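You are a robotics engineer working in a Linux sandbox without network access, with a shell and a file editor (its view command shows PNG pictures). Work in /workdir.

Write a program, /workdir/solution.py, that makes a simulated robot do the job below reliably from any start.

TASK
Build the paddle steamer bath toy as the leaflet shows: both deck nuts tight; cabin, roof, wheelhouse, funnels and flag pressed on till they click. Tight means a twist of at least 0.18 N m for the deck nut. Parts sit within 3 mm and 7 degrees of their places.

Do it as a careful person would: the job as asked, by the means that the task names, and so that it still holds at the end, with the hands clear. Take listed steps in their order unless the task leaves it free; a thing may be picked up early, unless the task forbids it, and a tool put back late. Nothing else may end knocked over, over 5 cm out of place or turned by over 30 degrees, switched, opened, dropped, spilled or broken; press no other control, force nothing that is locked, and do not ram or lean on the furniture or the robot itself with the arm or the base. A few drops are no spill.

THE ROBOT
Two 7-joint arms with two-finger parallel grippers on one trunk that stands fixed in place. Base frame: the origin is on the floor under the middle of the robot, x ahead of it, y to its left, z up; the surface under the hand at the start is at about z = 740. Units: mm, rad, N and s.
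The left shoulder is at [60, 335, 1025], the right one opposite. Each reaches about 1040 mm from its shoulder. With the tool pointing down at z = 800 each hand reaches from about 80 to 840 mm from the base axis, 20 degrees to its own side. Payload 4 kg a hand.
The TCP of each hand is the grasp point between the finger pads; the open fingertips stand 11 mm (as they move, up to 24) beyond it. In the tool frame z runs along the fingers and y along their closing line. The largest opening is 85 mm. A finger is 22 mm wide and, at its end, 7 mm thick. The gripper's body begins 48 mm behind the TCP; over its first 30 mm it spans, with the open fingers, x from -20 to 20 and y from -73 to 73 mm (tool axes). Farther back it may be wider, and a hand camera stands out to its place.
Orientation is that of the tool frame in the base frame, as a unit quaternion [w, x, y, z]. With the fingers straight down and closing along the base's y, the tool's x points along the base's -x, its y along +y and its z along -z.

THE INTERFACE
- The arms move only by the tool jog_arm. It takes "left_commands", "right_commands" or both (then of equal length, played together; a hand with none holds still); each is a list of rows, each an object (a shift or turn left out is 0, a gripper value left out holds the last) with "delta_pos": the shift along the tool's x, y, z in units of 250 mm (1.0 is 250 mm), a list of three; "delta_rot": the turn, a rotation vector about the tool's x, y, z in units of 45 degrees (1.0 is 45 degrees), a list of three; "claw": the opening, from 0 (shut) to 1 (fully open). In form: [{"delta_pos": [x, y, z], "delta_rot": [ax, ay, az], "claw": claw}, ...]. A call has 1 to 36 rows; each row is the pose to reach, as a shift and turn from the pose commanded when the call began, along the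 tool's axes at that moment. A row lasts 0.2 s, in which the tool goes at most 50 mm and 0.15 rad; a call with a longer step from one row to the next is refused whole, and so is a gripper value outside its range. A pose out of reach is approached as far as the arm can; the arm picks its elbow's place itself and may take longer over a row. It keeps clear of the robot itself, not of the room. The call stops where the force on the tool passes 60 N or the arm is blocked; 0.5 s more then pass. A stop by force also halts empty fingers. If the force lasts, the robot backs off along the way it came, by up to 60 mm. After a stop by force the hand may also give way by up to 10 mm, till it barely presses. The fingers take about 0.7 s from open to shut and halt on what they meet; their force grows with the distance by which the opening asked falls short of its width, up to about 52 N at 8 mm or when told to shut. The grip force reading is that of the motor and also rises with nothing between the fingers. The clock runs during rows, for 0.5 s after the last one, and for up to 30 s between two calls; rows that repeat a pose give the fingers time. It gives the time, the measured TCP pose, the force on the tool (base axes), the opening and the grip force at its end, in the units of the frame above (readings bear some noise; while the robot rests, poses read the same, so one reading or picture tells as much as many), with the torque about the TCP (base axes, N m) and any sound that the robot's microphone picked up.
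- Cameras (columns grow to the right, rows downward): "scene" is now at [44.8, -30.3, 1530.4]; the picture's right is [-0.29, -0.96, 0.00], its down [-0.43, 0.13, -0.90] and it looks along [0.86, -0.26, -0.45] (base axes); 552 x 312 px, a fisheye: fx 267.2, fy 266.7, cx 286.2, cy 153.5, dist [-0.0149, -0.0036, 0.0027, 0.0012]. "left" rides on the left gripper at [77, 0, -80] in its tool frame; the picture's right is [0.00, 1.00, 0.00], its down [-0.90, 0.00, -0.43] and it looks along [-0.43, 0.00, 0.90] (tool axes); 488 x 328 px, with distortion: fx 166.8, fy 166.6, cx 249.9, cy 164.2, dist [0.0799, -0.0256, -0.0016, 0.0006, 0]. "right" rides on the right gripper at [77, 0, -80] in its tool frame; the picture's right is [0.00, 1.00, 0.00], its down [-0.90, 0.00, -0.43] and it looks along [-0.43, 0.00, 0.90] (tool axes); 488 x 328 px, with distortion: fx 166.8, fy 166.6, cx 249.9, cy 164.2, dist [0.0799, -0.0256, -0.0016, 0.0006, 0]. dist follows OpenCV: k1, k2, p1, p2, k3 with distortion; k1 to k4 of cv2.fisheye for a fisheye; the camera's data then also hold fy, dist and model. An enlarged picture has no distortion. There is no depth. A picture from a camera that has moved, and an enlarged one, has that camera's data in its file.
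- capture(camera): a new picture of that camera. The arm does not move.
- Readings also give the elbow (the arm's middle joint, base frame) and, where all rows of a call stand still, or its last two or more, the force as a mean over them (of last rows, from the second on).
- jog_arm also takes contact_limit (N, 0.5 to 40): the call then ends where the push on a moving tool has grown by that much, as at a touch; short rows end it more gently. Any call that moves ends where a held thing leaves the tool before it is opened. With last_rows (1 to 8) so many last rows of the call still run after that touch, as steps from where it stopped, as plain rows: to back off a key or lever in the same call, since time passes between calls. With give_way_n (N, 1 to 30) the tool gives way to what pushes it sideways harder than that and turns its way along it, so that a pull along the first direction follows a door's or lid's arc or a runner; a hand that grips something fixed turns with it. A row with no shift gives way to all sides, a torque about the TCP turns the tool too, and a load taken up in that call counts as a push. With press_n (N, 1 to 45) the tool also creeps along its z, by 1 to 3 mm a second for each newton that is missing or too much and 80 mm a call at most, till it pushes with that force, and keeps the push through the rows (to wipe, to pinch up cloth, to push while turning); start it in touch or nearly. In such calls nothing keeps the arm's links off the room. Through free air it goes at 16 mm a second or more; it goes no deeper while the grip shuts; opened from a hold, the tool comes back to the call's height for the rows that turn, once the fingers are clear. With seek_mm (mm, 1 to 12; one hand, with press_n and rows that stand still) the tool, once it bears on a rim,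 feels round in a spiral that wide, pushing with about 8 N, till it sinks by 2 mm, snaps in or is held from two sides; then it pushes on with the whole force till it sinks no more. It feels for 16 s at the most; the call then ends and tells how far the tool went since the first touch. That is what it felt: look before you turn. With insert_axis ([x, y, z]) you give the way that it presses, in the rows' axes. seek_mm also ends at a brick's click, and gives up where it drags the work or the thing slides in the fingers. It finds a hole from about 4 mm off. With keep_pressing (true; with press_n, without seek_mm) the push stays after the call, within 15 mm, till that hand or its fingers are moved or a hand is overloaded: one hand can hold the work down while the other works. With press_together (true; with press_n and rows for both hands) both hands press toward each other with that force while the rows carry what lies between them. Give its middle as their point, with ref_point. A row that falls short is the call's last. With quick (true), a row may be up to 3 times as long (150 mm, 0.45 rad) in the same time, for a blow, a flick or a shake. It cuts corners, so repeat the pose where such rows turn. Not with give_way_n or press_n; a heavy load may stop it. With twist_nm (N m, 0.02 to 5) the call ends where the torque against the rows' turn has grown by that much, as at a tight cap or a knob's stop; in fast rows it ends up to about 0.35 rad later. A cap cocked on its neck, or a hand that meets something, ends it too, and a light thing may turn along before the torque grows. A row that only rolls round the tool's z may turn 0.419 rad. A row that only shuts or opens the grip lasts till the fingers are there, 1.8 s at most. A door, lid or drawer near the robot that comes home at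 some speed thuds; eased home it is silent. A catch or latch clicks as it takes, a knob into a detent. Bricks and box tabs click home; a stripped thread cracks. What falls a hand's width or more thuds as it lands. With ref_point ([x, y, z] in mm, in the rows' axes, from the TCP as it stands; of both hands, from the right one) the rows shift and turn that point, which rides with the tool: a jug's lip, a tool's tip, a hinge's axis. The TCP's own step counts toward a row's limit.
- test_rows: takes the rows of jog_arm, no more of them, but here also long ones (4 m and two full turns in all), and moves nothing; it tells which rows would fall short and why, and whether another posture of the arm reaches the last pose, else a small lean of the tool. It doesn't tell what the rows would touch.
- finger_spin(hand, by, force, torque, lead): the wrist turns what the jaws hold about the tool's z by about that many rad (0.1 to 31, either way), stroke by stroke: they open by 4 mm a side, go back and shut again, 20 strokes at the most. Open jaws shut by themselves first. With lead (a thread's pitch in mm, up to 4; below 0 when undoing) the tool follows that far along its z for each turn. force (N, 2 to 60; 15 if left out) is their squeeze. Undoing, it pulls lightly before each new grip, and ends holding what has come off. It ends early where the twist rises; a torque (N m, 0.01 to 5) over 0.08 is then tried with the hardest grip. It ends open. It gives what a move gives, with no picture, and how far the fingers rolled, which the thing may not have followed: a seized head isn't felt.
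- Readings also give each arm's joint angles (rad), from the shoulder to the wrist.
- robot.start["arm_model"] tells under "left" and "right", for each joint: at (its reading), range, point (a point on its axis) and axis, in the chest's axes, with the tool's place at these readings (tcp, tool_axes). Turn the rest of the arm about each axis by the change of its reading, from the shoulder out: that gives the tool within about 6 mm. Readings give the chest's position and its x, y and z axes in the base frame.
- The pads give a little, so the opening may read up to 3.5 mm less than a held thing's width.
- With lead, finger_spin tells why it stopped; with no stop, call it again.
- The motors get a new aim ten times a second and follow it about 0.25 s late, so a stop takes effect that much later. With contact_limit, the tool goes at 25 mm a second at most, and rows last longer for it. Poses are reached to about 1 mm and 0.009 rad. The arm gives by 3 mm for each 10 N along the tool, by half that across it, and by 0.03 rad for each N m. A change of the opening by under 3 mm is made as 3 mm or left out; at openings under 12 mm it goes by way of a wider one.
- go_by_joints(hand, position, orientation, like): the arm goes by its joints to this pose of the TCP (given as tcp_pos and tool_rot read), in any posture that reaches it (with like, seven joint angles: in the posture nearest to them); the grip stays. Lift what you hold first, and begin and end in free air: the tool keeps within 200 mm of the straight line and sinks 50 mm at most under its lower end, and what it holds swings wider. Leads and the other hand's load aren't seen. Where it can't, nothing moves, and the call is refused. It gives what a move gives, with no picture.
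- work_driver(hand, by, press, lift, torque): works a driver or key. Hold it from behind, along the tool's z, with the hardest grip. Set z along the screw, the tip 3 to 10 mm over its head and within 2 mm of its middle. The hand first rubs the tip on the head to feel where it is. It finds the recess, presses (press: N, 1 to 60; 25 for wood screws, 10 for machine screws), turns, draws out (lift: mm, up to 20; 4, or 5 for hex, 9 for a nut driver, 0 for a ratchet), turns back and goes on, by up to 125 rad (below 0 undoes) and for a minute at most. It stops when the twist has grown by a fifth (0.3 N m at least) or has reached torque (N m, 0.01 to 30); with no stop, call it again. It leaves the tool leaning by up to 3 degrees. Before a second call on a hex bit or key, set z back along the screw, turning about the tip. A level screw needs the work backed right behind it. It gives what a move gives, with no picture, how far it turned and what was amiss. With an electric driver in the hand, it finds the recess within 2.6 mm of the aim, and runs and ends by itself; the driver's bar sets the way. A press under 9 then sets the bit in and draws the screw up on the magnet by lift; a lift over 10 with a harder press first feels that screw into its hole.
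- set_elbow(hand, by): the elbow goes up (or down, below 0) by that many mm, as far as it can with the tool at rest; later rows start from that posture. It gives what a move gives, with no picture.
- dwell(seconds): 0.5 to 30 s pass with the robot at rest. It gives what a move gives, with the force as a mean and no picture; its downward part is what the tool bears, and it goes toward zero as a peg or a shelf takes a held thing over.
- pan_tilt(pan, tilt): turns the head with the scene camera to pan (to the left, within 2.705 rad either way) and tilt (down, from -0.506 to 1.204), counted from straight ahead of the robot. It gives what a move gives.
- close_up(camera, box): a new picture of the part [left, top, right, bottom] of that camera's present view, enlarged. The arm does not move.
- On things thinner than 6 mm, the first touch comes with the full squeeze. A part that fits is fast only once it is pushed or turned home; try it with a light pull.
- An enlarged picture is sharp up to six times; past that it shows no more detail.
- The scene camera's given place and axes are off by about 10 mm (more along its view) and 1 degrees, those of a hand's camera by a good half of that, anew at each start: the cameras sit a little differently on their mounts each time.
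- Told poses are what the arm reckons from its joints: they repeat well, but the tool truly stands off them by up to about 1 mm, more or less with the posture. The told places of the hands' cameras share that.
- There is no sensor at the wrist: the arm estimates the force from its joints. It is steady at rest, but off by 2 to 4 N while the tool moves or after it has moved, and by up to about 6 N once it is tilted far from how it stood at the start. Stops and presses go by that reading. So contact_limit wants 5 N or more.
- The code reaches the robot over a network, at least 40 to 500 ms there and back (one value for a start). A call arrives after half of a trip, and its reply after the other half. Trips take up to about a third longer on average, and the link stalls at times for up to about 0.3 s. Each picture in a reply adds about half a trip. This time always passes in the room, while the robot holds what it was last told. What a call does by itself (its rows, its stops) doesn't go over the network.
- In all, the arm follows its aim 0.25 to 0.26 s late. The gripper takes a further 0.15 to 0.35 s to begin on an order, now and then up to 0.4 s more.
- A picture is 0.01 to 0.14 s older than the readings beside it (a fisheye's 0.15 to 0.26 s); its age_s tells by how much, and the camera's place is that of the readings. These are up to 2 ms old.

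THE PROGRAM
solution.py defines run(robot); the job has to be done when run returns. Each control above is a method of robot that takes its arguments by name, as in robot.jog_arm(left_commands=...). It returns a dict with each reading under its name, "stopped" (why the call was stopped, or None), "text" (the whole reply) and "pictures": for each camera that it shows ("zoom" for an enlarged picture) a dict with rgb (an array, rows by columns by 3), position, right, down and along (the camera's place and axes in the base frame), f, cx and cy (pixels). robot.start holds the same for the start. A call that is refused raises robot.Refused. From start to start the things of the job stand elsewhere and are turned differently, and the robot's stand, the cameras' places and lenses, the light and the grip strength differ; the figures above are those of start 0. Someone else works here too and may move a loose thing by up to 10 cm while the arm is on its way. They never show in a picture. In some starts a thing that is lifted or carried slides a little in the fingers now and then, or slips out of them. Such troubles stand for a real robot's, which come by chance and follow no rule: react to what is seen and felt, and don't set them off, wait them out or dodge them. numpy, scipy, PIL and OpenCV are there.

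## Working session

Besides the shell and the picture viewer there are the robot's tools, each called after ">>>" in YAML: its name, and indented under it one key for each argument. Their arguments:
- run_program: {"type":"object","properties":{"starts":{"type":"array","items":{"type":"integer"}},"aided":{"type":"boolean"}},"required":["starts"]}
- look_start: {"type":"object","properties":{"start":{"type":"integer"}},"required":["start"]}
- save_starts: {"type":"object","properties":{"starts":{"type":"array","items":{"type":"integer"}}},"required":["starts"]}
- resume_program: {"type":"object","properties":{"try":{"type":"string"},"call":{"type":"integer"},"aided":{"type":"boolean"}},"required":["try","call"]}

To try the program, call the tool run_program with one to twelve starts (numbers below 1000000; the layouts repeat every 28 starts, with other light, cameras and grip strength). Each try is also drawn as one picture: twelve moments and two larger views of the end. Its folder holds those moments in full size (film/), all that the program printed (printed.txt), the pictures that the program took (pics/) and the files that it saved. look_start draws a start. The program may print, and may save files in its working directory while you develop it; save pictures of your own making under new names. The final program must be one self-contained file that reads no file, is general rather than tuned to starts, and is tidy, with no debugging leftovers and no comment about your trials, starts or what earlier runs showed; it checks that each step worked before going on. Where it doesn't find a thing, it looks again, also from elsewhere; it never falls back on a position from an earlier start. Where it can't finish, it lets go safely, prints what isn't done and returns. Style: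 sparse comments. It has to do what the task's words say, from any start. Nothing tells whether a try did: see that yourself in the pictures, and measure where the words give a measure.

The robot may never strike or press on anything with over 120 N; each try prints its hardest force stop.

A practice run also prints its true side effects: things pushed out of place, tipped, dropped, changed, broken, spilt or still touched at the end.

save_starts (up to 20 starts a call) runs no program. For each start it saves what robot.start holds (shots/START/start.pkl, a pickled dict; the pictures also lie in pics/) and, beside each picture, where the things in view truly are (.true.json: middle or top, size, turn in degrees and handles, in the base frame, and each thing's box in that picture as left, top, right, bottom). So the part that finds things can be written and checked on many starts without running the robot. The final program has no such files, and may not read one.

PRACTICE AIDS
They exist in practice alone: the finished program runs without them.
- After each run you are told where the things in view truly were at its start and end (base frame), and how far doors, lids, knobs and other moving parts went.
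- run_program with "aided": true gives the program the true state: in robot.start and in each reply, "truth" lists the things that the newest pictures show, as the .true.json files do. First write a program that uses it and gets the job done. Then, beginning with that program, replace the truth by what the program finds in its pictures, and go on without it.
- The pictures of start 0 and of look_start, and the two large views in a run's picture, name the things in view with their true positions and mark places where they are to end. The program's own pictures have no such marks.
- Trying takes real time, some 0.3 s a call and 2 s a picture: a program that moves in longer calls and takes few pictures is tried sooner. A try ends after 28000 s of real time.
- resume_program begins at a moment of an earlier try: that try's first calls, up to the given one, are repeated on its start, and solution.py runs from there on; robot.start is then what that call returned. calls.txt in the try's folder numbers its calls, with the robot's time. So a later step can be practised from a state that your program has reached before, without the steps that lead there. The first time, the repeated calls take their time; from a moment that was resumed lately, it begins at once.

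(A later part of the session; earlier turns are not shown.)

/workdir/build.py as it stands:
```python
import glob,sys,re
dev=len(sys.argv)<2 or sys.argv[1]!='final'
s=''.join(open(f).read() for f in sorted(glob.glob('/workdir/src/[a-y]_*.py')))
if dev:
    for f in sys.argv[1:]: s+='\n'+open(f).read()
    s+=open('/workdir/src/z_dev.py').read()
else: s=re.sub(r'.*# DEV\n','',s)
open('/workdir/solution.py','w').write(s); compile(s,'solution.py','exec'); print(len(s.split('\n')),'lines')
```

```bash
cd /workdir && cat src/b_parts.py src/e_plan.py
```

```text
# ---------------------------------------------------------------- the kit (x runs from bow to stern)

def inset(outline, by):
    ahead = unit(np.roll(outline, -1, 0) - outline)[:, ::-1] * [-1, 1]
    behind = np.roll(ahead, 1, 0)
    return outline + (ahead + behind) * by / (1 + np.sum(ahead * behind, 1, keepdims=True))


def walls(bottom, top, height, thickness):
    ribs = np.stack([level(bottom, 0), level(inset(bottom, thickness), 0),
                     level(top, height), level(inset(top, thickness), height)], 1)
    return [np.vstack(pair) for pair in zip(ribs, np.roll(ribs, -1, 0))]


def on_side(azimuth, distance, loop):
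    return apply(rz(azimuth) @ shift(0, -distance) @ rx(90), loop)


HALF_PLAN = np.array([(-125, 16), (-100, 32), (-65, 45), (110, 45), (130, 35), (140, 16)], float)
PLAN = np.vstack([[(-140, 0)], HALF_PLAN * [1, -1], HALF_PLAN[::-1]])
STUDS, MAST_X = (-72, 102), -111


def hull_model():
    keel = PLAN * [0.83, 0.86]
    red = [np.vstack([level(keel, 0), level(keel + (PLAN - keel) / 7, 6)]), rod(7.4, 24, 40, 149)]
    for wall in walls(keel, PLAN, 42, 4.1):
        if np.ptp(wall[:, 0]) < 100:
            red.append(wall)
            continue
        fore, aft = wall[wall[:, 0] < 0], wall[wall[:, 0] > 0]
        notch = [fore * [0, 1, 1] + [x, 0, 0] for x in (25.5, 34.5)]
        sill = [np.vstack([rib[:2], rib[:2] + (rib[2:] - rib[:2]) * 29 / 42]) for rib in notch]
        red += [np.vstack([fore, notch[0]]), np.vstack([aft, notch[1]]), np.vstack(sill)]
    for s in (1, -1):
        red += [box(-56.5, 10.5, 18.4 * s, 21.5 * s, 1, 14), box(-23 + 30.4 * s, -23 + 33.5 * s, -21.5, 21.5, 1, 14)]
    red += [rod(6.1, 1, 42, x) for x in STUDS]
    studs = [("white", lathe([(4.1, 42), (4.1, 57.5), (3, 60)], x)) for x in STUDS]
    return Model([("red", p) for p in red] + studs, [("red", ring(4.65, 40, 149))], 3)


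def tray(name, colour, fixtures):
    turns = np.radians([90 * corner + step for corner in range(4) for step in (1, 30, 60, 89)])
    circle = np.c_[np.cos(turns), np.sin(turns)]
    outline = np.sign(circle) * [127, 102] + 18 * circle
    model = Model([(colour, np.vstack([level(inset(outline, 2), 0), level(outline, 11)]))], spacing=5)
    model.sharp[:] = False
    rim = [(colour, p) for p in walls(outline, outline, 11, 4)]
    return Kind(name, model, yaws=30, obstacle=Model(rim + [(None, p) for p in fixtures], spacing=3))


def pinch(centre, width, depth, frames=(np.eye(4),), cost=0.0, final=True, tilts=range(0, 360, 10)):
    """Grasps across the y of each frame, at each tilt, with the fingertips depth beyond centre.

    Only a final grasp may put the part in its place.
    """
    back = shift(0, 0, depth - tip(width))
    return [Grasp(shift(*centre) @ frame @ ry(tilt) @ rx(180) @ rz(flip) @ back, width, cost, final)
            for frame in frames for tilt in tilts for flip in (0, 180)]


def improvised_grasps(model, pose, floor):
    """Grasps from above on any two opposed bulges of a part as it lies."""
    points = apply(pose, np.vstack([model.cloud, model.points]))
    grasps = []
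    for spin, roll in itertools.product(range(0, 180, 10), (0, -8, 8)):
        frame = shift(*apply(pose, model.centre)[:2], floor) @ rz(heading(pose[:3, np.argmin(np.abs(pose[2, :3]))]) + spin) @ rx(roll)
        local = apply(inv(frame), points)
        for aside, height in itertools.product(range(-28, 29, 4), (0.3, 3, 5.5, 8, 12)):
            beyond = np.maximum(np.abs(local[:, 0] - aside) - 10, height + 1 - local[:, 2])
            between, nearby = local[beyond < 0], local[beyond < 2.5, 1]
            if len(between) < 10:
                continue
            low, high = between[:, 1].min(), between[:, 1].max()
            one, other = (between[np.abs(between[:, 1] - side) < 0.5, ::2] for side in (low, high))
            skew = max(norm(one[:, None] - other, axis=2).min() / (high - low + 1), (low - nearby.min()) / 3, (nearby.max() - high) / 3)
            if 7 < high - low < 72 and skew < 0.25:
                width = round(high - low)
                tool = inv(pose) @ frame @ shift(aside, (low + high) / 2, height + tip(width)) @ rx(180)
                cost = 1.5 + 8 * skew + abs(aside) / 20 + 2 * ramp(between[:, 2].max() - height, 8, 2)
                grasps += [Grasp(tool @ flip, width, cost, False) for flip in HALF_TURN]
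    return grasps


class Kind:
    """A sort of thing. turns leave it unchanged; each of downs may point down when it rests."""

    def __init__(self, name, model, turns=(np.eye(4),), downs=((0, 0, -1),), grasps=(), yaws=180, obstacle=None):
        self.name, self.model, self.turns, self.grasps, self.yaws = name, model, np.array(turns), grasps, yaws
        self.obstacle = obstacle or model
        self.paint = model.solids[0][0]
        self.rests = []
        for down in downs:
            rest = twist(np.r_[0, 0, 0, Rotation.align_vectors([[0, 0, -1]], [down])[0].as_rotvec()])
            self.rests.append(shift(*-apply(rest, model.centre)[:2], -apply(rest, model.corners)[:, 2].min()) @ rest)

    def resting_poses(self, step):
        """The different ways to rest at the origin, step degrees apart."""
        poses = []
        for rest in self.rests:
            folds = np.sum((rest @ self.turns @ inv(rest))[:, 2, 2] > 0.999)
            span = 360 / folds if folds < 8 else step
            poses += [rz(yaw) @ rest for yaw in np.arange(0, span - 1e-6, step) if abs(wrap(yaw)) <= self.yaws]
        return poses

    def rests_as_usual(self, pose):
        return np.max((self.rests[0] @ self.turns)[:, 2, :3] @ pose[2, :3]) > 0.9

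    def steady(self, rest):
        corners = apply(rest, self.model.corners)
        return np.ptp(corners[corners[:, 2] < 0.6, :2], axis=0).max() > 0.45 * corners[:, 2].max()

    def settled(self, pose, floor):
        """The resting pose closest to pose."""
        ups = np.vstack([(rest @ self.turns)[:, 2, :3] for rest in self.rests]) @ pose[:3, :3].T
        up, centre = ups[np.argmax(ups[:, 2])], apply(pose, self.model.centre)
        pose = twist(np.r_[centre, unit(np.cross(up, [0, 0, 1])) * np.arccos(min(up[2], 1))]) @ shift(*-centre) @ pose
        return shift(z=floor - apply(pose, self.model.corners)[:, 2].min()) @ pose

    def matched(self, pose, other):
        """Like nearest, but a round part is spun to match exactly."""
        pose = self.nearest(pose, other)
        return pose @ rz(heading((inv(pose) @ other)[:3, 0])) if len(self.turns) >= len(ROUND) else pose

    def nearest(self, pose, other):
        """Of the poses that look like pose, the one turned least from other."""
        poses = pose @ self.turns
        return poses[np.argmax(np.sum(poses[:, :3, :3] * other[:3, :3], (1, 2)))]


Grasp = collections.namedtuple("Grasp", "tool width cost final")
TRAY_FLOOR = 4
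ROUND = [rz(a) for a in range(0, 360, 15)]
ACROSS = ROUND[:12]
HALF_TURN = [rz(0), rz(180)]
END_OR_SIDE = [(0, 0, -1), (1, 0, 0), (0, 0, 1)]
ANY_FACE = [(0, 0, -1), (0, 1, 0), (1, 0, 0), (0, 0, 1)]

MAST_HOLDER = (40, -88)
GREEN_TRAY = tray("green tray", "tray", [
    rod(7, 1, 18, *MAST_HOLDER), rod(7, 1, 40, -98, -86), rod(3, 1, 18, -45, -30), rod(4, 1, 11, -108, -34)])
GREY_TRAY = tray("grey tray", "grey", [box(x - 10, x + 10, y - 2, y + 2, 1, 10) for x in (-12, 102) for y in (-77, -43)])
LEAFLET = Kind("leaflet", Model([("white", apply(ry(30), box(0, 3, -210, 210, 3, 95)))], spacing=6), yaws=30, obstacle=Model(
    [(None, np.vstack([box(2, 195, -217, 217, 0, 1), box(155, 195, -217, 217, 264, 265)]))], spacing=6))

HULL = Kind("hull", hull_model(), grasps=[
    g for s in (1, -1) for g in pinch((6, 41.5 * s, 32), 4, 10, [rx(-8.5 * s)])])
BALLAST = Kind(
    "ballast block", Model([("grey", box(-30, 30, -18, 18, -13, 13))], rounding=0.8),
    HALF_TURN + [rx(180), ry(180)], ANY_FACE[:3],
    pinch((0, 0, 0), 36, 2) + pinch((0, 0, 0), 26, 2, [rx(90)], 1, False))
AXLE = Kind(
    "paddle wheel axle", Model([("yellow", rod(28.7, 46.8, 67)), ("yellow", rod(28.7, -67, -46.8)),
                                ("white", rod(4.1, -69, 69)), ("white", rod(8.1, -24, 24))]),
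    ROUND + [turn @ rx(180) for turn in ROUND], [(1, 0, 0), (0, 0, -1)], pinch((0, 0, 0), 16, 10, ACROSS))
DECK = Kind(
    "deck", Model([("cream", np.vstack([level(PLAN, 3.5), level(PLAN, 4)])), ("cream", box(-31, 61.4, -22.2, 22.2, 3.6, 16)),
                   ("cream", rod(7.6, 3.6, 20, MAST_X)), (None, np.vstack([level(inset(PLAN, 0.3), z) for z in (0, 3.2)]))],
                  [("cream", ring(4.4, 4, x)) for x in STUDS] + [("cream", ring(4.4, 20, MAST_X))], 3, (0, 0.8, 0, 0)),
    grasps=pinch((15, 0, 10), 44, 4.5) + pinch((-15, 0, 10), 44, 4.5, cost=1))
NUT = Kind(
    "deck nut", Model([("blue", lathe([(13.45, 0), (13.45, 12), (11, 16.4)]))], [("blue", ring(4.5, 0)[::-1])], 1.5),
    ROUND, END_OR_SIDE, pinch((0, 0, 7), 27, 3, ACROSS) + pinch((0, 0, 10), 27, 2.3, ACROSS, 2))
CABIN = Kind(
    "cabin", Model([("white", box(-50, 50, -26, 26, 0, 30)), ("white", box(-46.1, 46.1, -22.2, 22.2, 2, 36))],
                   [("yellow", on_side(a, 26.4, ring(5, 0, x, 18, 16))) for a in (0, 180) for x in (-33, -11, 11, 33)],
                   rounding=(1.8, 0.3)),
    HALF_TURN, ANY_FACE,
    pinch((0, 0, 16), 52, 6) + pinch((30, 0, 16), 52, 6, cost=1) + pinch((-30, 0, 16), 52, 6, cost=1)
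    + pinch((0, 0, 16.3), 57.7, 3.6, [rx(20), rx(-20)], 3, False))
ROOF = Kind(
    "cabin roof", Model([("blue", box(-50, 50, -26, 26, 0, 11)), ("blue", box(-44.1, -22.9, -12.5, 12.5, 2, 19))]
                        + [("blue", lathe([(8, 2), (8, 19.5), (7, 21)], x)) for x in (2, 34)], rounding=(1.5, 1, 0, 0)),
    downs=[(0, 0, -1), (0, 0, 1)],
    grasps=pinch((0, 0, 6), 52, 4.5) + pinch((25, 0, 6), 52, 4.5, cost=1) + pinch((-25, 0, 6), 52, 4.5, cost=1)
    + pinch((2, 0, 16), 16, 3.5, ACROSS[::3], 2))
WHEELHOUSE = Kind(
    "wheelhouse", Model([("yellow", box(-14, 14, -16, 16, 0, 26))],
                        [("yellow", on_side(a + b, d, level([(-w, 13), (w, 13), (w, 22), (-w, 22)], 0.2)))
                         for a, d, w in ((0, 16, 10), (90, 14, 12)) for b in (0, 180)], 1.5, 2),
    HALF_TURN, ANY_FACE,
    pinch((0, 0, 13), 32, 6) + pinch((0, 0, 13), 28, 6, [rz(90)]) + pinch((0, 0, 13), 26, 6, [rx(90)], 1, False)
    + pinch((0, 0, 13), 39, 6, [rz(15), rz(-15)], 3, False) + pinch((0, 0, 13), 36, 6, [rz(75), rz(105)], 3, False))
FUNNEL = Kind(
    "funnel", Model([("red", rod(11.4, 0, 34.8)), ("dark", rod(12.05, 34.8, 44))],
                    [("dark", ring(8.4, 44)), ("red", ring(8.4, 0)[::-1])], 1.5),
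    ROUND, END_OR_SIDE,
    pinch((0, 0, 22), 23, 7, ACROSS) + pinch((0, 0, 33), 24, 7, ACROSS, 0.5) + pinch((0, 0, 22), 23, 3.5, ACROSS, 2))
MAST = Kind(
    "mast", Model([("white", rod(6.2, 15, 60.2)), ("white", lathe([(4.1, 60.2), (4.1, 81.6), (3.4, 82.6)])),
                   ("white", lathe([(3.1, 82.6), (3.1, 97), (2.4, 98)])), ("white", lathe([(3.3, 0), (4.1, 1), (4.1, 15)]))], spacing=1.5),
    ROUND, END_OR_SIDE[:2], pinch((0, 0, 48), 12, 5, ACROSS))
BASKET = Kind(
    "lookout basket", Model([("red", lathe([(10, 0), (12, 2.2), (12.15, 14)]))], [("red", ring(10.1, 14)), ("red", ring(4.5, 0)[::-1])], 1.5),
    ROUND, END_OR_SIDE, pinch((0, 0, 7), 24, 4.5, ACROSS) + pinch((0, 0, 10.5), 24, 3, ACROSS, 0.7))
FLAG = Kind(
    "flag", Model([("green", lathe([(6.15, 0), (6.15, 19.1), (4.15, 22)])),
                   ("green", np.array([(x, y, z) for y in (1, -1) for x, z in ((5, 4), (5, 20), (26, 12))], float))],
                  [("green", ring(3.4, 0)[::-1])], 1.2),
    downs=[(0, 0, -1), (0.2, 0.98, 0), (0.2, -0.98, 0)],
    grasps=pinch((0, 0, 12), 12, 6) + [
        g for s in (1, -1) for g in pinch((9.6, -2 * s, 12), 32, 5.9, [rz(90 - 11.5 * s)], 1, tilts=[-90 * s])])
RUDDER = Kind(
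    "rudder", Model([("yellow", lathe([(7.25, 0), (7.25, 14.1), (4.9, 16.1)])), ("yellow", lathe([(2.9, -18), (4.05, -16.7), (4.05, 1)])),
                     ("yellow", box(9.6, 29.9, -1.8, 1.8, -33.8, 2)), ("yellow", box(4, 16, -1.8, 1.8, 0.5, 7))], (), 1.5, (0, 0, 0.9, 0.4)),
    downs=[(0, 0, -1), (0.18, 0.98, 0), (0.18, -0.98, 0)],
    grasps=pinch((1, 0, 12), 14, 2.5) + [
        g for s in (1, -1) for g in pinch((0, 0, 19.3), 14, 5, [rz(90 - 10.2 * s)], 1, tilts=[-90 * s, -80 * s])])
SPOT = Kind("spot to press on", Model([("white", box(-1, 1, -1, 1, -3, -1))]), grasps=[
    Grasp(turn @ ry(tilt) @ shift(-9 * bool(tilt)) @ rx(180) @ flip @ shift(z=-tip(0)), 0, 0, True)
    for turn in ROUND for tilt in range(0, 41, 10) for flip in HALF_TURN])

# entry: how far above its place a part first meets its host. askew: how else it may be set on, to be righted afterwards.
Step = collections.namedtuple("Step", "kind place host entry fastening askew", defaults=(None, ()))
STEPS = [
    Step(BALLAST, shift(-23, 0, 18), HULL, 9),
    Step(AXLE, shift(30, 0, 33) @ rx(90), HULL, 38),
    Step(DECK, shift(0, 0, 42), HULL, 18),
    Step(NUT, shift(STUDS[1], 0, 46), HULL, 14, "screw"),
    Step(NUT, shift(STUDS[0], 0, 46), HULL, 14, "screw"),
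    Step(CABIN, shift(15, 0, 46), DECK, 12, "click"),
    Step(ROOF, shift(15, 0, 76), CABIN, 6, "click"),
    Step(WHEELHOUSE, shift(-19, 0, 87), ROOF, 8, "click"),
    Step(FUNNEL, shift(17, 0, 87), ROOF, 10, "click"),
    Step(FUNNEL, shift(49, 0, 87), ROOF, 10, "click"),
    Step(MAST, shift(MAST_X, 0, 47), DECK, 15),
    Step(BASKET, shift(MAST_X, 0, 107.2), MAST, 38),
    Step(FLAG, shift(MAST_X, 0, 129.6), MAST, 15.4, "click", ROUND[1:]),
    Step(RUDDER, shift(149, 0, 40), HULL, 18, None, [shift(z=8) @ rz(a) for a in range(-105, 106, 15)]),
]


# ---------------------------------------------------------------- what lies where, and how to move it

HOVER, BERTH_GAP = 50, 12
FOOTPRINT = Model([(None, p) for p in (np.vstack([level(PLAN, 0), level(PLAN, 60)]), box(1, 59, -69, 69, 0, 60),
                                       box(135, 180, -12, 12, 0, 60))], spacing=9)


class Part:
    def __init__(self, kind):
        self.kind, self.pose, self.failed_grasps = kind, None, []
        # Once the part is on the boat: where it belongs, and whether it has clicked or is tight.
        self.seat, self.fast = None, False

    @property
    def centre(self):
        return apply(self.pose, self.kind.model.centre)

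    @property
    def corners(self):
        return apply(self.pose, self.kind.model.corners)


class Bench:
    def __init__(self):
        self.top, self.area = 740.0, np.array([480.0, 1080, -680, 680])
        self.leaflet, self.boat = Part(LEAFLET), Part(HULL)
        self.trays = [Part(GREEN_TRAY), Part(GREY_TRAY)]
        self.loose = [Part(step.kind) for step in sorted(STEPS, key=lambda step: -step.kind.model.radius)]
        self.built = [(HULL, np.eye(4))]

    def floor(self, point):
        inside = any(within(apply(inv(t.pose), point), (-143, 143, -118, 118)) for t in self.trays if t.pose is not None)
        return self.top + TRAY_FLOOR * inside

    def things(self, *without):
        return [(p.kind.obstacle, p.pose) for p in [self.leaflet, self.boat, *self.trays, *self.loose]
                if p.pose is not None and p not in without]

    def cloud(self, *without):
        return np.vstack([apply(pose, model.cloud) for model, pose in self.things(*without)] + [np.zeros((1, 3))])

    def move_boat(self, pose):
        change, self.boat.pose = pose @ inv(self.boat.pose), pose
        for part in self.loose:
            if part.seat is not None:
                part.pose, part.seat = change @ part.pose, change @ part.seat

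    def attach(self, part, place):
        self.loose.remove(part)
        self.built.insert(0 if part.kind is DECK else len(self.built), (part.kind, place))
        # Parts with play say nothing about where the boat is.
        solids = [(None if kind in (AXLE, BALLAST) else colour, apply(at, p)) for kind, at in self.built for colour, p in kind.model.solids]
        marks = [(colour, apply(at, p)) for kind, at in self.built for colour, p in kind.model.marks]
        self.boat.kind = Kind("boat", Model(solids, marks, 3, np.concatenate([kind.model.rounding for kind, _ in self.built])))

    def place_of(self, kind):
        return next(place for built, place in self.built if built is kind)

    def berths(self, left, right):
        """Places for the hull where each arm can work on its end, each with its cost."""
        scenery = KDTree(self.cloud(self.boat, *self.loose)[:, :2])
        middle = self.area[2:].mean()
        berths = []
        for x, y, yaw in itertools.product(range(65, 190, 15), range(-130, 131, 10), range(-150, -74, 15)):
            pose = shift(self.area[0] + x, middle + y, self.boat.pose[2, 3]) @ rz(yaw)
            outline = apply(pose, FOOTPRINT.cloud)[:, :2]
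            spots = apply(pose, [(x, 0, 0) for x in (MAST_X, *STUDS, 15)])
            far_left, far_right = (norm((spots - arm.shoulder)[:, :2], axis=1) for arm in (left, right))
            if outline[:, 0].min() < self.area[0] - 5 or max(*far_left[:2], far_right[2], min(far_left[3], far_right[3])) > 685:
                continue
            gap = scenery.query(outline, distance_upper_bound=30)[0].min()
            if gap > 10:
                gaps = np.array([*self.gaps(pose).values(), 60])
                berths.append((pose, ramp(far_right, 640, 780) @ [1, 1, 2, 2] + ramp(far_left[3], 640, 780) + ((yaw + 120) / 45) ** 2
                               + ramp(gap, 25, 10) + 3 * ramp(gaps.min(), 55, 10) + 3 * np.sum(gaps < BERTH_GAP)
                               + 1.5 * ramp(spots[:, 0].min() - self.area[0], 100, 40)))
        if not berths:
            raise Setback("there is no room for the hull")
        return sorted(berths, key=lambda berth: berth[1])[:60]

    def gaps(self, berth):
        return {p: FOOTPRINT.clearance(berth, apply(p.pose, p.kind.model.cloud[::5]), 60) for p in self.loose if p.pose is not None}

    def in_the_way(self, berth):
        return [part for part, gap in self.gaps(berth).items() if gap < BERTH_GAP]

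    def free_spots(self, part, arms, berth):
        """A few roomy places off the berth to put a part down, each with its cost."""
        places = grid(np.arange(self.area[0] + 60, 760, 10), range(-450, 451, 10), [0])
        cloud = np.vstack([self.cloud(part), apply(berth, FOOTPRINT.cloud)])
        room = KDTree(cloud[:, :2]).query(places[:, :2])[0] - part.kind.model.radius
        elbow_room = KDTree(cloud[cloud[:, 2] > self.top + 25, :2]).query(places[:, :2])[0]
        cost = np.where(room > 5, 2 * ramp(room, 30, 5) + 1.5 * ramp(elbow_room, 130, 30) + ramp(places[:, 0] - self.area[0], 120, 60), np.inf)
        far = [norm((places - arm.shoulder)[:, :2], axis=1) for arm in arms]
        spots = []
        for reach in (np.maximum(*far), far[1], far[1], far[0]):
            best = np.argmin(cost + 3 * ramp(reach, 600, 850))
            if np.isfinite(cost[best]):
                spots.append((shift(*places[best, :2], self.floor(places[best])), cost[best]))
                cost[norm(places - places[best], axis=1) < 70] = np.inf
        return spots


Move = collections.namedtuple("Move", "cost arm grasp target opening release final")


class Planner:
    """Chooses the arm, the grasp and the target for moving one part."""

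    def __init__(self, bench, arms, part, most_slant=93, keep_off=(), more_grasps=()):
        self.bench, self.arms, self.part, self.kind, self.most_slant = bench, arms, part, part.kind, most_slant
        self.cloud = np.vstack([bench.cloud(part), *keep_off])
        self.grasps = [*self.kind.grasps, *more_grasps]
        self.tools, self.widths, self.costs, self.finals = map(np.array, zip(*self.grasps))
        self.rooms = {}

    def effort(self, arm, tools, widths, floor):
        """Cost of tool poses as far as the arm and the surface go."""
        cost = np.full(len(tools), np.inf)
        fine = np.zeros(len(tools), bool)
        for width in set(widths):
            corners = gripper(width + 6).corners
            heights = tools[widths == width, 2, :3] @ corners.T - np.where(corners[:, 2] < -30, 6, 0.1)
            fine[widths == width] = heights.min(1) + (tools[:, 2, 3] - floor)[widths == width] > 0
        fine &= (tools[:, 2, 2] < -np.cos(np.radians(self.most_slant))) & (np.abs(tools[:, 2, 1]) < 0.5)
        if fine.any():
            tools, again = np.unique(tools[fine].round(4) + 0.0, axis=0, return_inverse=True)
            strain = np.maximum(arm.postures(tools)[0], arm.postures(shift(z=HOVER) @ tools)[0])
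            slant = 1.2 * np.arccos(-tools[:, 2, 2]) + 1.5 * np.maximum(-tools[:, 2, 0], 0) + 4 * np.abs(tools[:, 2, 1])
            cost[fine] = (strain + slant)[again.ravel()]
        return cost

    def room(self, tool, width):
        """Cost of having things close by the fingers, and the opening that suits."""
        key = (width, *tool.round(3).ravel())
        if key not in self.rooms:
            shut = gripper(width + 1).clearance(tool, self.cloud, 5)
            free, opening = 0, width
            for gap in (7, 4.5, 2.5, 1.5):
                if shut > 0.5 and free < min(gap, 4):
                    wider = min(width + 2 * gap, WIDE_OPEN)
                    free, opening = max((free, opening), (gripper(wider).clearance(tool, self.cloud, min(gap, 5)), wider))
            self.rooms[key] = (4 * ramp(free, 5, 0.5) ** 2 if free > 0.5 else np.inf), opening
        return self.rooms[key]

    @functools.cache
    def encloses(self, index):
        return gripper(self.widths[index] + 4).clearance(self.tools[index], self.kind.model.cloud, 1) > 0.6

    def options(self, source, targets, final):
        """Rows of (least cost, arm, grasp, target, turn), cheapest first."""
        poses, extras = map(np.array, zip(*targets))
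        model = self.kind.model
        floors = np.array([min(self.bench.floor(apply(pose, model.centre)), apply(pose, model.corners)[:, 2].min()) for pose in [*poses, source]])
        rows = [np.zeros((0, 5))]
        for a, arm in enumerate(self.arms):
            picks = source @ self.tools
            cost = self.effort(arm, picks, self.widths, floors[-1]) + np.where(self.finals | (not final), self.costs, np.inf)
            for known, extra in [(arm.tool, -0.4)] + [(tool, 3) for tool in self.part.failed_grasps]:
                cost += extra * ((np.sum(picks[:, :3, :3] * known[:3, :3], (1, 2)) > 2.97) & (norm((picks - known)[:, :2, 3], axis=1) < 15))
            usable = (g for g in np.argsort(cost)
                      if np.isfinite(cost[g]) and self.encloses(g) and np.isfinite(self.room(picks[g], self.widths[g])[0]))
            usable = np.fromiter(itertools.islice(usable, 100), int)
            g, t, k = (i.ravel() for i in np.meshgrid(usable, range(len(poses)), range(len(self.kind.turns))))
            total = cost[g] + extras[t] + self.effort(arm, poses[t] @ self.kind.turns[k] @ self.tools[g], self.widths[g], floors[t])
            rows.append(np.c_[total, np.full(len(g), a), g, t, k][np.isfinite(total)])
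        rows = np.vstack(rows)
        return rows[np.argsort(rows[:, 0])]

    def best(self, source, targets, final=True, onward=lambda index: 0, limit=np.inf):
        move = None
        for least, *indices in self.options(source, targets, final) if targets else ():
            if least >= limit:
                break
            a, g, t, k = map(int, indices)
            grasp, target = self.grasps[g], targets[t][0] @ self.kind.turns[k]
            tight, opening = self.room(source @ grasp.tool, grasp.width)
            if least + tight < limit and least + tight + onward(t) < limit:
                cramped, release = self.room(target @ grasp.tool, grasp.width)
                if least + tight + cramped + onward(t) < limit:
                    limit = least + tight + cramped + onward(t)
                    move = Move(limit, self.arms[a], grasp, target, opening, release, final)
        return move

    def straight_to(self, target):
        return self.best(self.part.pose, [(target, 0)])

    def off(self, berth, onward=lambda pose: 0, limit=np.inf):
        """The best move to a free spot off the berth, if any. onward: the cost of going on from a pose."""
        bench, part = self.bench, self.part
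        as_it_lies = shift(*-part.centre[:2], -part.corners[:, 2].min()) @ part.pose
        rests = [(rest, 3) for rest in self.kind.resting_poses(45) if self.kind.steady(rest)]
        rests += [(shift(z=2) @ turn @ as_it_lies, 6) for turn in ROUND[::3]]
        stages = [(spot @ rest, cost + extra) for spot, cost in bench.free_spots(part, self.arms, berth) for rest, extra in rests]
        planner = Planner(bench, self.arms, part, more_grasps=improvised_grasps(self.kind.model, part.pose, bench.floor(part.centre)))
        return planner.best(part.pose, stages, False, functools.cache(lambda index: onward(stages[index][0])), limit)

    def towards(self, targets):
        """The move to one of the targets, or to a stop on the way that allows a better grasp."""
        direct = self.best(self.part.pose, targets)
        if direct and direct.cost < 8 or self.kind is HULL:
            return direct

        def onward(pose):
            move = self.best(pose, targets)
            return move.cost if move else 20 + lean(pose @ inv(targets[0][0])) / 10

        return self.off(self.bench.boat.pose, onward, direct.cost if direct else np.inf) or direct
```

```bash
cd /workdir && cat lg.sh sm.sh rs.py src/z_dev.py; ls runs | tail -5; ls runs/019_start63; grep -n -i "heard\|click" runs/019_start63/log.txt | head -20
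```

```text
#!/bin/sh
# lg.sh run from-pattern to-pattern [exclude]
f=$(ls -d /workdir/runs/*$1 | tail -1)/log.txt
awk -v a="$2" -v b="$3" '!on&&$0~a{on=1;print;next} on{print; if($0~b) exit}' $f | grep -Ev "${4:-spot|refine| host | off }" | cut -c1-${W:-420}
#!/bin/sh
# sm.sh RUNPREFIX : per-start summary
for d in /workdir/runs/$1*; do echo "== $d $(grep -c CHECKPOINT $d/log.txt) $(tail -1 $d/log.txt)"; grep -E "${2:-^!!|Error}" $d/log.txt | cut -c1-${W:-170}; done
"""rs.py RUN STEP: builds solution.py that resumes at a checkpoint"""
import sys,glob,pickle,base64,os
r=glob.glob('runs/*'+sys.argv[1])[-1]; st=[s for s in pickle.load(open(r+'/log.pkl','rb'))['states'] if 14-s['left']==int(sys.argv[2])][0]
open('exp/_r.py','w').write('import pickle,base64\n_RESUME=pickle.loads(base64.b64decode(%r))\n'%base64.b64encode(pickle.dumps(st)))
os.system('python3 build.py exp/_r.py '+' '.join(sys.argv[3:])); print(r,'call',st['call'])


import pickle as _pickle, re as _re, traceback as _tb, time as _time, sys as _sys
_LOG = dict(fits=[], n=0, t=0.0, states=[])
_out = open("log.txt", "w"); _print = print
def _log(*a, **k): _print(*a, file=_out, flush=True)
def print(*a): _print(*a); _log("!!", *a)
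def _fmt(x):
    if isinstance(x, np.ndarray) and x.shape == (4, 4):
        e = Rotation.from_matrix(x[:3, :3]).as_rotvec(degrees=True) if turn_between(x, np.eye(4)) < 15 else [heading(x[:3, 0]), lean(x), heading(x[:3, 2])]
        return "<%.1f %.1f %.1f %s %.1f %.1f %.1f>" % (*x[:3, 3], "r" if turn_between(x, np.eye(4)) < 15 else "h", *e)
    if isinstance(x, (np.ndarray, list, tuple)): return "[" + " ".join(_fmt(v) for v in x) + "]"
    if isinstance(x, (float, np.floating)): return "%.2f" % x if abs(x) < 20 else "%.1f" % x
    return str(x)
def note(*a): _log("#%d" % (len(_LOG["fits"]) - 1), *map(_fmt, a))
_call = Link.__call__
def _dev_call(self, control, **a):
    r = _call(self, control, **a); _LOG["calls"] = _LOG.get("calls", 0) + 1
    if control == "close_up":
        r["pictures"]["zoom"]["index"] = _LOG["n"]; _LOG["n"] += 1; return r
    if control == "capture": return r
    h = a.get("hand") or ("left" if "left_commands" in a else "right")
    text = " | ".join(l for l in r["text"].split("\n") if l.strip() and not _re.match(r"(time|left_|right_|chest|head pan|truth|left joints allow|right joints allow)", l))
    if control == "test_rows":
        if "fall short" in text: _log("   test", text[:400])
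        return r
    text = _re.sub(r"stopped in row (\d+) \(\w+ hand\): the force on the tool changed by as much as was asked[^|]*", r"TOUCH", text)
    _log("  c%d" % _LOG["calls"], control[:3], h[0], *[f"{k[:7]}={_fmt(v)}" for k, v in a.items() if "commands" not in k and k not in ("hand", "position", "orientation", "like", "insert_axis")],
          "%.1f %.1f %.1f" % tuple(r[h + "_tcp_pos"]), "F %.0f %.0f %.0f" % tuple(r[h + "_wrist_force"]), "o", r[h + "_opening"], "%.0f" % r[h + "_gripper_force"], text[:520])
    return r
Link.__call__ = _dev_call
_view = View.__init__
def _dev_view(self, picture, mount=np.eye(4), gains=1.0):
    _view(self, picture, mount, gains); self.src = (picture.get("index"), mount, gains)
View.__init__ = _dev_view
_fit = Fit.__init__
def _dev_fit(self, model, guess, views, slack, reach=6.0, others=(), pivot=None):
    _fit(self, model, guess, views, slack, reach, others, pivot); self.guess = guess
    if _sys._getframe(1).f_code.co_name not in ("search", "<listcomp>", "<genexpr>"): _keep(self, 2)
def _keep(self, depth=1):
    model, views, slack, reach, others, pivot = self.task; guess = self.guess
    _LOG["fits"].append(dict(by=_sys._getframe(depth).f_code.co_name, call=_LOG.get("calls"), model=model.__dict__, guess=guess, slack=slack, reach=reach, pivot=pivot, pose=self.pose, score=self.score, share=self.share,
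                             others=[(m.__dict__, p) for m, p in others], views=[(*v.src, [(m.__dict__, p) for m, p in v.blockers]) for v in views]))
Fit.__init__ = _dev_fit
_improved = Fit.improved
def _dev_improved(self, *a):
    f = _improved(self, *a)
    if f is not self and _sys._getframe(1).f_code.co_name not in ("improved", "<genexpr>"): _keep(f, 2)
    return f
Fit.improved = _dev_improved
_search = search
def search(*a):
    f = _search(*a)
    if f: _keep(f)
    return f
_RESUME = globals().get("_RESUME")
def _cams(b): return [b.head] + [a.camera for a in b.arms]
def checkpoint(b, left):
    if left > 15: return
    be = b.bench
    st = dict(left=left, call=_LOG.get("calls"), area=be.area, fixed=[p.pose for p in [be.leaflet, be.boat, *be.trays]], loose=[(p.kind.name, p.pose) for p in be.loose],
              cams=[(c.mount, c.gains, {k: (v.shape if k == "rgb" else v) for k, v in c.lens.items()}) for c in _cams(b)])
    _LOG["states"].append(st); _log("CHECKPOINT", 14 - left, "call", _LOG.get("calls"), "t", b.link.state.get("time"))
def resumed(b, jobs):
    st = _RESUME
    if not st: return jobs
    be = b.bench; be.area = np.array(st["area"]); _LOG["calls"] = st["call"]
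    for step in STEPS[:max(0, 14 - st["left"])]: be.attach(next(p for p in be.loose if p.kind is step.kind), step.place)
    for p, pose in zip([be.leaflet, be.boat, *be.trays] + be.loose, st["fixed"] + [q for _, q in st["loose"]]): p.pose = None if pose is None else np.array(pose)
    for c, (m, g, lens) in zip(_cams(b), st["cams"]): c.mount, c.gains, c.lens = np.array(m), np.array(g), dict(lens, rgb=np.zeros(lens["rgb"]))
    return jobs[-st["left"]:]
_run = run
def run(robot):
    if _RESUME: robot.start["pictures"] = dict(left=0, right=0, scene=0)
    try: _run(robot)
    except Exception: _log(_tb.format_exc()); raise
    finally:
        _pickle.dump(_LOG, open("log.pkl", "wb")); _log("cpu", round(_time.process_time()))
017_start35
018_start35
019_start39
019_start62
019_start63
calls.txt
film
film.png
log.pkl
log.txt
pics
printed.txt
solution.py
477:  c364 jog r press_n=45 603.0 19.9 846.9 F -4 -4 48 o 0.0 42 heard: snap
```

```bash
cd /workdir && W=220 sh lg.sh 019_start63 "ACTION press_home" "RESULT" | head -40
```

```text
#274 ACTION press_home cabin 962.0
  c354 jog l 250.6 519.8 999.4 F -1 -0 0 o 84.8 0 
  c356 jog r 604.3 18.8 904.6 F 0 -0 -1 o 85.1 0 
  c357 jog r 604.4 18.7 904.8 F 0 -0 -1 o 85.1 0 
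#275 sight 0.86 0.72 [-0.52 1.56 -0.37 -0.19 -0.16 0.83 -0.10] <609.2 33.5 741.5 h -118.3 0.3 130.4>
  c359 jog r 603.5 20.5 891.2 F 1 -0 2 o 0.0 31 
  c360 jog r contact=7 603.5 20.2 856.0 F 0 0 2 o 0.0 41 
  c361 jog r contact=6 603.6 20.3 848.2 F -0 -1 3 o 0.0 41 TOUCH
  c362 jog r press_n=20 603.4 20.3 848.0 F -1 -1 20 o 0.0 42 
  c363 jog r press_n=32 603.3 20.2 847.8 F -3 -3 34 o 0.0 42 
  c364 jog r press_n=45 603.0 19.9 846.9 F -4 -4 48 o 0.0 42 heard: snap
  c365 jog r 603.5 20.3 847.0 F -1 -2 8 o 0.0 42 
  c366 jog r 603.6 20.2 847.1 F -1 -1 3 o 0.0 42 
  c367 jog r 603.4 20.1 896.0 F 1 0 0 o 0.0 41 
  c368 jog r 603.3 20.2 895.3 F 0 -1 -0 o 84.8 0 
#276 sight 0.75 0.77 [0.31 -0.02 0.02 -0.06 -0.03 0.07 -0.10] <609.4 33.6 741.5 h -118.2 0.1 115.7>
#277 boat 0.71 0.32 [0.03 0.32 0.23 0.17 0.12 0.11 0.15]
#279 RESULT cabin 0.79 1.00 <-0.7 -0.7 -0.3 r -0.3 0.0 -0.2>
```

```bash
cd /workdir; grep -n -i -B4 -A2 "heard\|click" runs/019_start62/log.txt | cut -c1-200 | head -30; cat runs/019_start63/printed.txt | tail -12
```

```text
413-  c306 jog l 607.4 71.4 890.7 F 0 -1 -0 o 0.0 34 
414-  c307 jog l contact=7 607.9 71.4 855.3 F 1 -1 1 o 0.0 37 
415-  c308 jog l contact=6 607.0 71.4 847.6 F 0 -1 2 o 0.0 36 TOUCH
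416-  c309 jog l press_n=20 607.0 71.3 847.3 F -3 1 20 o 0.0 35 
417:  c310 jog l press_n=32 606.6 71.3 846.3 F -4 2 33 o 0.0 35 heard: snap
418-  c311 jog l press_n=45 606.5 71.4 846.3 F -5 3 47 o 0.0 35 
419-  c312 jog l 607.0 71.2 846.4 F -1 0 9 o 0.0 34 
Trying again: the cabin doesn't settle in its place
Trying again: the cabin doesn't settle in its place
Trying again: the cabin doesn't settle in its place
Trying again: the cabin doesn't settle in its place
Trying again: the cabin doesn't settle in its place
Trying again: the cabin doesn't settle in its place
Stopped: the cabin doesn't settle in its place. Not done: cabin, cabin roof, wheelhouse, funnel, funnel, mast, lookout basket, flag, rudder.
```

```bash
cd /workdir && W=200 sh lg.sh 019_start39 "ACTION bring deck" "Trying again" | tail -32; cat src/a_geom.py
```

```text
#131 ACTION bring deck 250.1
#131 plan deck left True 0.14 44 58 58 [717.8 329.5 771.9 -0.01 -0.00 -0.00 -1.09] [633.9 -20.6 809.6 -0.00 0.00 0.00 -74.6]
  c130 jog l 718.2 329.7 821.5 F 1 -2 1 o 85.3 0 
#135 plan deck left True -0.29 44 58 58 [718.9 329.6 771.8 -0.00 0.00 0.00 -0.93] [633.9 -20.6 809.6 -0.00 0.00 0.00 -74.6]
  c132 jog l 717.7 329.3 806.8 F 1 -2 -0 o 58.5 0 
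  c133 jog l contact=7 718.1 329.1 771.3 F 1 -1 1 o 58.5 0 
  c135 jog l 718.3 329.1 771.8 F 1 -2 1 o 45.2 46 
  c136 jog l 718.6 328.7 821.6 F 0 -1 -1 o 45.2 46 
  c138 jog l 576.8 36.1 854.4 F 0 -2 -1 o 11.6 2 stopped in row 15 (left hand): the held thing left the tool; the commanded pose is now the measured one
!! Trying again: the left arm was stopped: stopped in row 15 (left hand): the held thing left the tool; the commanded pose is now the measured one
"""Builds the paddle steamer bath toy with two arms.

Every part has a model made of convex solids. The models serve to find the parts in the
pictures, to measure them on the table and in the fingers, and to plan clear grasps.
"""
import collections
import functools
import itertools

import cv2
import numpy as np
from scipy.optimize import least_squares
from scipy.spatial import ConvexHull, KDTree
from scipy.spatial.transform import Rotation

inv = np.linalg.inv
norm = np.linalg.norm


# ---------------------------------------------------------------- poses

def shift(x=0.0, y=0.0, z=0.0):
    pose = np.eye(4)
    pose[:3, 3] = x, y, z
    return pose


def twist(vector):
    """Pose from three shifts (mm) and a rotation vector (rad)."""
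    pose = shift(*vector[:3])
    pose[:3, :3] = cv2.Rodrigues(np.array(vector[3:6], float))[0]
    return pose


def untwist(pose):
    return np.r_[pose[:3, 3], Rotation.from_matrix(pose[:3, :3]).as_rotvec()]


def rx(degrees):
    return twist([0, 0, 0, np.radians(degrees), 0, 0])


def ry(degrees):
    return twist([0, 0, 0, 0, np.radians(degrees), 0])


def rz(degrees):
    return twist([0, 0, 0, 0, 0, np.radians(degrees)])


def apply(pose, points):
    return np.asarray(points, float) @ pose[:3, :3].T + pose[:3, 3]


def unit(v):
    return v / np.maximum(norm(v, axis=-1, keepdims=True), 1e-12)


def wrap(degrees):
    return (degrees + 180) % 360 - 180


def heading(v):
    return np.degrees(np.arctan2(v[1], v[0]))


def angle(a, b):
    return np.degrees(np.arccos(np.clip(np.dot(a, b), -1, 1)))


def lean(pose):
    return angle(pose[:3, 2], [0, 0, 1])


def turn_between(a, b):
    return np.degrees(np.arccos(np.clip((np.sum(a[:3, :3] * b[:3, :3]) - 1) / 2, -1, 1)))


def about(point, pose):
    return shift(*point) @ pose @ inv(shift(*point))


def alike(a, b, mm, degrees):
    return norm((a - b)[:3, 3]) < mm and turn_between(a, b) < degrees


def ramp(x, low, high):
    return np.clip((x - low) / (high - low), 0, 1)


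# ---------------------------------------------------------------- models

def grid(*axes):
    return np.array(list(itertools.product(*axes)), float)


def box(x0, x1, y0, y1, z0, z1):
    return grid((x0, x1), (y0, y1), (z0, z1))


def ring(radius, z, x=0.0, y=0.0, sides=28):
    a = np.arange(sides) * 2 * np.pi / sides
    return np.c_[x + radius * np.cos(a), y + radius * np.sin(a), np.full(sides, float(z))]


def lathe(profile, x=0.0, y=0.0):
    return np.vstack([ring(radius, z, x, y) for radius, z in profile])


def rod(radius, z0, z1, x=0.0, y=0.0):
    return lathe([(radius, z0), (radius, z1)], x, y)


def level(outline, z):
    return np.c_[outline, np.full(len(outline), float(z))]


class Model:
    """Convex solids, each (colour, corners), and marks, each (colour, loop).

    A mark is the rim of a hole or a patch. It runs anticlockwise as seen from outside,
    and its colour is the one around it. A solid without a colour is not looked for in pictures.
    """

    def __init__(self, solids, marks=(), spacing=2.0, rounding=0.0):
        self.solids, self.marks = solids, marks
        self.rounding = np.broadcast_to(rounding, len(solids))
        self.corners = np.vstack([points for _, points in solids])
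        hulls = [ConvexHull(points) for _, points in solids]
        planes = [h.equations[np.unique(h.equations.round(4) + 0.0, axis=0, return_index=True)[1]] for h in hulls]
        self.planes = np.vstack(planes)
        self.first = np.cumsum([0] + [len(p) for p in planes[:-1]])
        self.centre, self.half = (self.corners.min(0) + self.corners.max(0)) / 2, np.ptp(self.corners, axis=0) / 2
        self.radius = norm(self.corners - self.centre, axis=1).max()
        self._sample_edges(hulls, spacing)
        self.cloud = self._sample_faces(hulls, max(3.0, spacing))

    def _sample_edges(self, hulls, spacing):
        edges = []
        for (colour, points), hull, rounding in zip(self.solids, hulls, self.rounding):
            normals = hull.equations[:, :3]
            for i, k in zip(*np.nonzero(hull.neighbors > np.arange(len(normals))[:, None])):
                j = hull.neighbors[i, k]
                if normals[i] @ normals[j] < 0.9995:
                    edges.append((*points[np.delete(hull.simplices[i], k)], normals[i], normals[j], colour, False, rounding))
        for colour, loop in self.marks:
            normal = unit(np.cross(loop[1] - loop[0], loop[2] - loop[1]))
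            for a, b in zip(loop, np.roll(loop, -1, 0)):
                edges.append((a, b, normal, unit(np.cross(normal, b - a)), colour, True, 0))
        a, b, n1, n2, colour, mark, rounding = map(np.array, zip(*edges))
        count = np.maximum(1, np.round(norm(b - a, axis=1) / spacing)).astype(int)
        i = np.repeat(np.arange(len(a)), count)
        points = a[i] + (b - a)[i] * np.concatenate([(np.arange(n) + 0.5) / n for n in count])[:, None]
        exposed = np.ones(len(i), bool)
        for n, other in ((n1[i], n2[i]), (n2[i], n1[i])):
            inward = unit(n * np.sum(n * other, 1, keepdims=True) - other)
            exposed &= self.distance(points + 0.3 * inward + 0.05 * n) > 0.01
        keep = (exposed | mark[i]) & np.array([c is not None for c in colour])[i]
        i = i[keep]
        self.points, self.tangents, self.lengths = points[keep], unit(b - a)[i], (norm(b - a, axis=1) / count)[i]
        self.n1, self.n2, self.colours, self.is_mark = n1[i], n2[i], colour[i], mark[i]
        cosines = np.sum(self.n1 * self.n2, 1, keepdims=True)
        self.sharp, self.fillets = cosines[:, 0] < 0.6, rounding[i, None]
        self.cores = self.points - self.fillets * (self.n1 + self.n2) / np.maximum(1 + cosines, 0.5)

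    def _sample_faces(self, hulls, spacing):
        cloud = [self.corners]
        for hull in hulls:
            for a, b, c in hull.points[hull.simplices]:
                u, v = np.meshgrid(np.linspace(0, 1, 2 + int(norm(b - a) / spacing)),
                                   np.linspace(0, 1, 2 + int(norm(c - a) / spacing)))
                inside = u + v <= 1.001
                cloud.append(a + np.outer(u[inside], b - a) + np.outer(v[inside], c - a))
        cloud = np.vstack(cloud)
        return cloud[np.unique(np.round(cloud / spacing), axis=0, return_index=True)[1]]

    def distance(self, points):
        """Lower bound of each point's distance from the model, below zero inside it."""
        heights = points @ self.planes[:, :3].T + self.planes[:, 3]
        return np.maximum.reduceat(heights, self.first, axis=1).min(1)

    def clearance(self, pose, cloud, enough):
        local = (cloud - pose[:3, 3]) @ pose[:3, :3]
        near = local[(np.abs(local - self.centre) < self.half + enough).all(1)]
        return min(enough, self.distance(near).min()) if len(near) else enough

    def hides(self, points, eye, grow=-0.03):
        heights = points @ self.planes[:, :3].T + self.planes[:, 3] - grow
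        rates = (eye - points) @ self.planes[:, :3].T + 1e-9
        t = -heights / rates
        enter = np.maximum.reduceat(np.where(rates < 0, t, 0), self.first, axis=1)
        leave = np.minimum.reduceat(np.where(rates > 0, t, 1), self.first, axis=1)
        return (np.maximum(enter, 0) < np.minimum(leave, 1)).any(1)

    def edges_seen(self, eye, most=1500):
        """Indices of the edge samples seen from eye, and which of them are outlines."""
        sight = unit(eye - self.points)
        d1, d2 = np.sum(sight * self.n1, 1), np.sum(sight * self.n2, 1)
        outline = (d1 * d2 < 0) & ~self.is_mark
        crease = np.where(self.is_mark, d1 > 0.15, self.sharp & (np.minimum(d1, d2) > 0.15))
        i = np.nonzero(outline | crease)[0]
        i = i[::1 + len(i) // most]
        i = i[~self.hides(self.points[i], eye)]
        return i, outline[i] | self.is_mark[i]


def tip(opening):
    """How far the fingertips stand beyond the TCP."""
    return np.sqrt(57 ** 2 - (opening / 2 - 6) ** 2) - 33


@functools.lru_cache(None)
def gripper(opening):
    y, z = opening / 2, tip(opening)
    finger = [box(-11, 11, y, y + 7, z - 37.5, z), box(-9, 9, y + 1, y + 13.5, z - 42, z - 6),
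              box(-14, 14, y + 1, y + 32, z - 62, z - 42),
              np.vstack([box(-14, 14, y + 18, y + 32, z - 55, z - 43), box(-14, 14, 48 + y / 5, 64 + y / 5, -85, -62)]),
              np.vstack([box(-20, 20, y + 1, y + 15, z - 48, z - 36), box(-20, 20, 5, 22, -80, -70)])]
    body = [np.vstack([box(-20, 20, -25, 25, -80, -62), box(-24, 24, -44, 44, -100, -82)]), rod(40, -140, -93),
            rod(47, -350, -138), box(-58, -33, -22, 22, -122, -77), box(35, 102, -17, 17, -120, -82),
            box(35, 88, -48, 48, -168, -133)]
    return Model([(None, p) for p in finger + [p * [1, -1, 1] for p in finger] + body], spacing=12)
```

```bash
cd /workdir && ls runs/019_start39/film runs/019_start39/pics | head -30; sed -n 128,145p runs/019_start39/calls.txt | cut -c1-150; grep -n -A8 "Trying again: the left arm was stopped" runs/019_start39/log.txt | cut -c1-160
```

```text
runs/019_start39/film:
00_0s.png
01_35s.png
02_60s.png
03_111s.png
04_136s.png
05_180s.png
06_214s.png
07_277s.png
08_326s.png
09_409s.png
10_486s.png
11_577s.png

runs/019_start39/pics:
000_left.json
000_left.png
000_right.json
000_right.png
000_scene.json
000_scene.png
006_zoom.json
006_zoom.png
007_zoom.json
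007_zoom.png
008_zoom.json
008_zoom.png
012_zoom.json
012_zoom.png
013_zoom.json
128 250.4 s close_up
129 251.1 s test_rows
130 255.2 s jog_arm
131 255.3 s close_up
132 257.5 s jog_arm
133 261.3 s jog_arm
134 261.3 s close_up
135 263.5 s jog_arm
136 265.4 s jog_arm
137 265.5 s test_rows
138 269.1 s jog_arm
139 269.2 s test_rows
140 273.5 s jog_arm
141 274.7 s jog_arm
142 276.6 s jog_arm
143 278.6 s jog_arm
144 278.9 s test_rows
145 284.1 s jog_arm
179:!! Trying again: the left arm was stopped: stopped in row 15 (left hand): the held thing left the tool; the commanded pose is now the measured one
180-  c140 jog l 718.6 329.4 821.9 F -1 -3 0 o 0.0 30 heard: thud
181-!! Trying again: the deck has slipped out
182-  c141 jog l 718.7 329.3 822.0 F -1 -3 0 o 6.1 0 
183-  c142 jog l 718.4 329.6 872.6 F -1 -2 -1 o 6.1 0 
184-  c143 jog l 718.4 329.6 872.4 F -1 -2 -1 o 85.3 0 
185-#137 ACTION bring deck 278.6
186-  c145 jog l 249.2 519.0 998.1 F 3 -2 0 o 85.3 0 
187-  c150 jog r 431.4 -317.8 879.7 F 0 0 -0 o 85.3 0 
```

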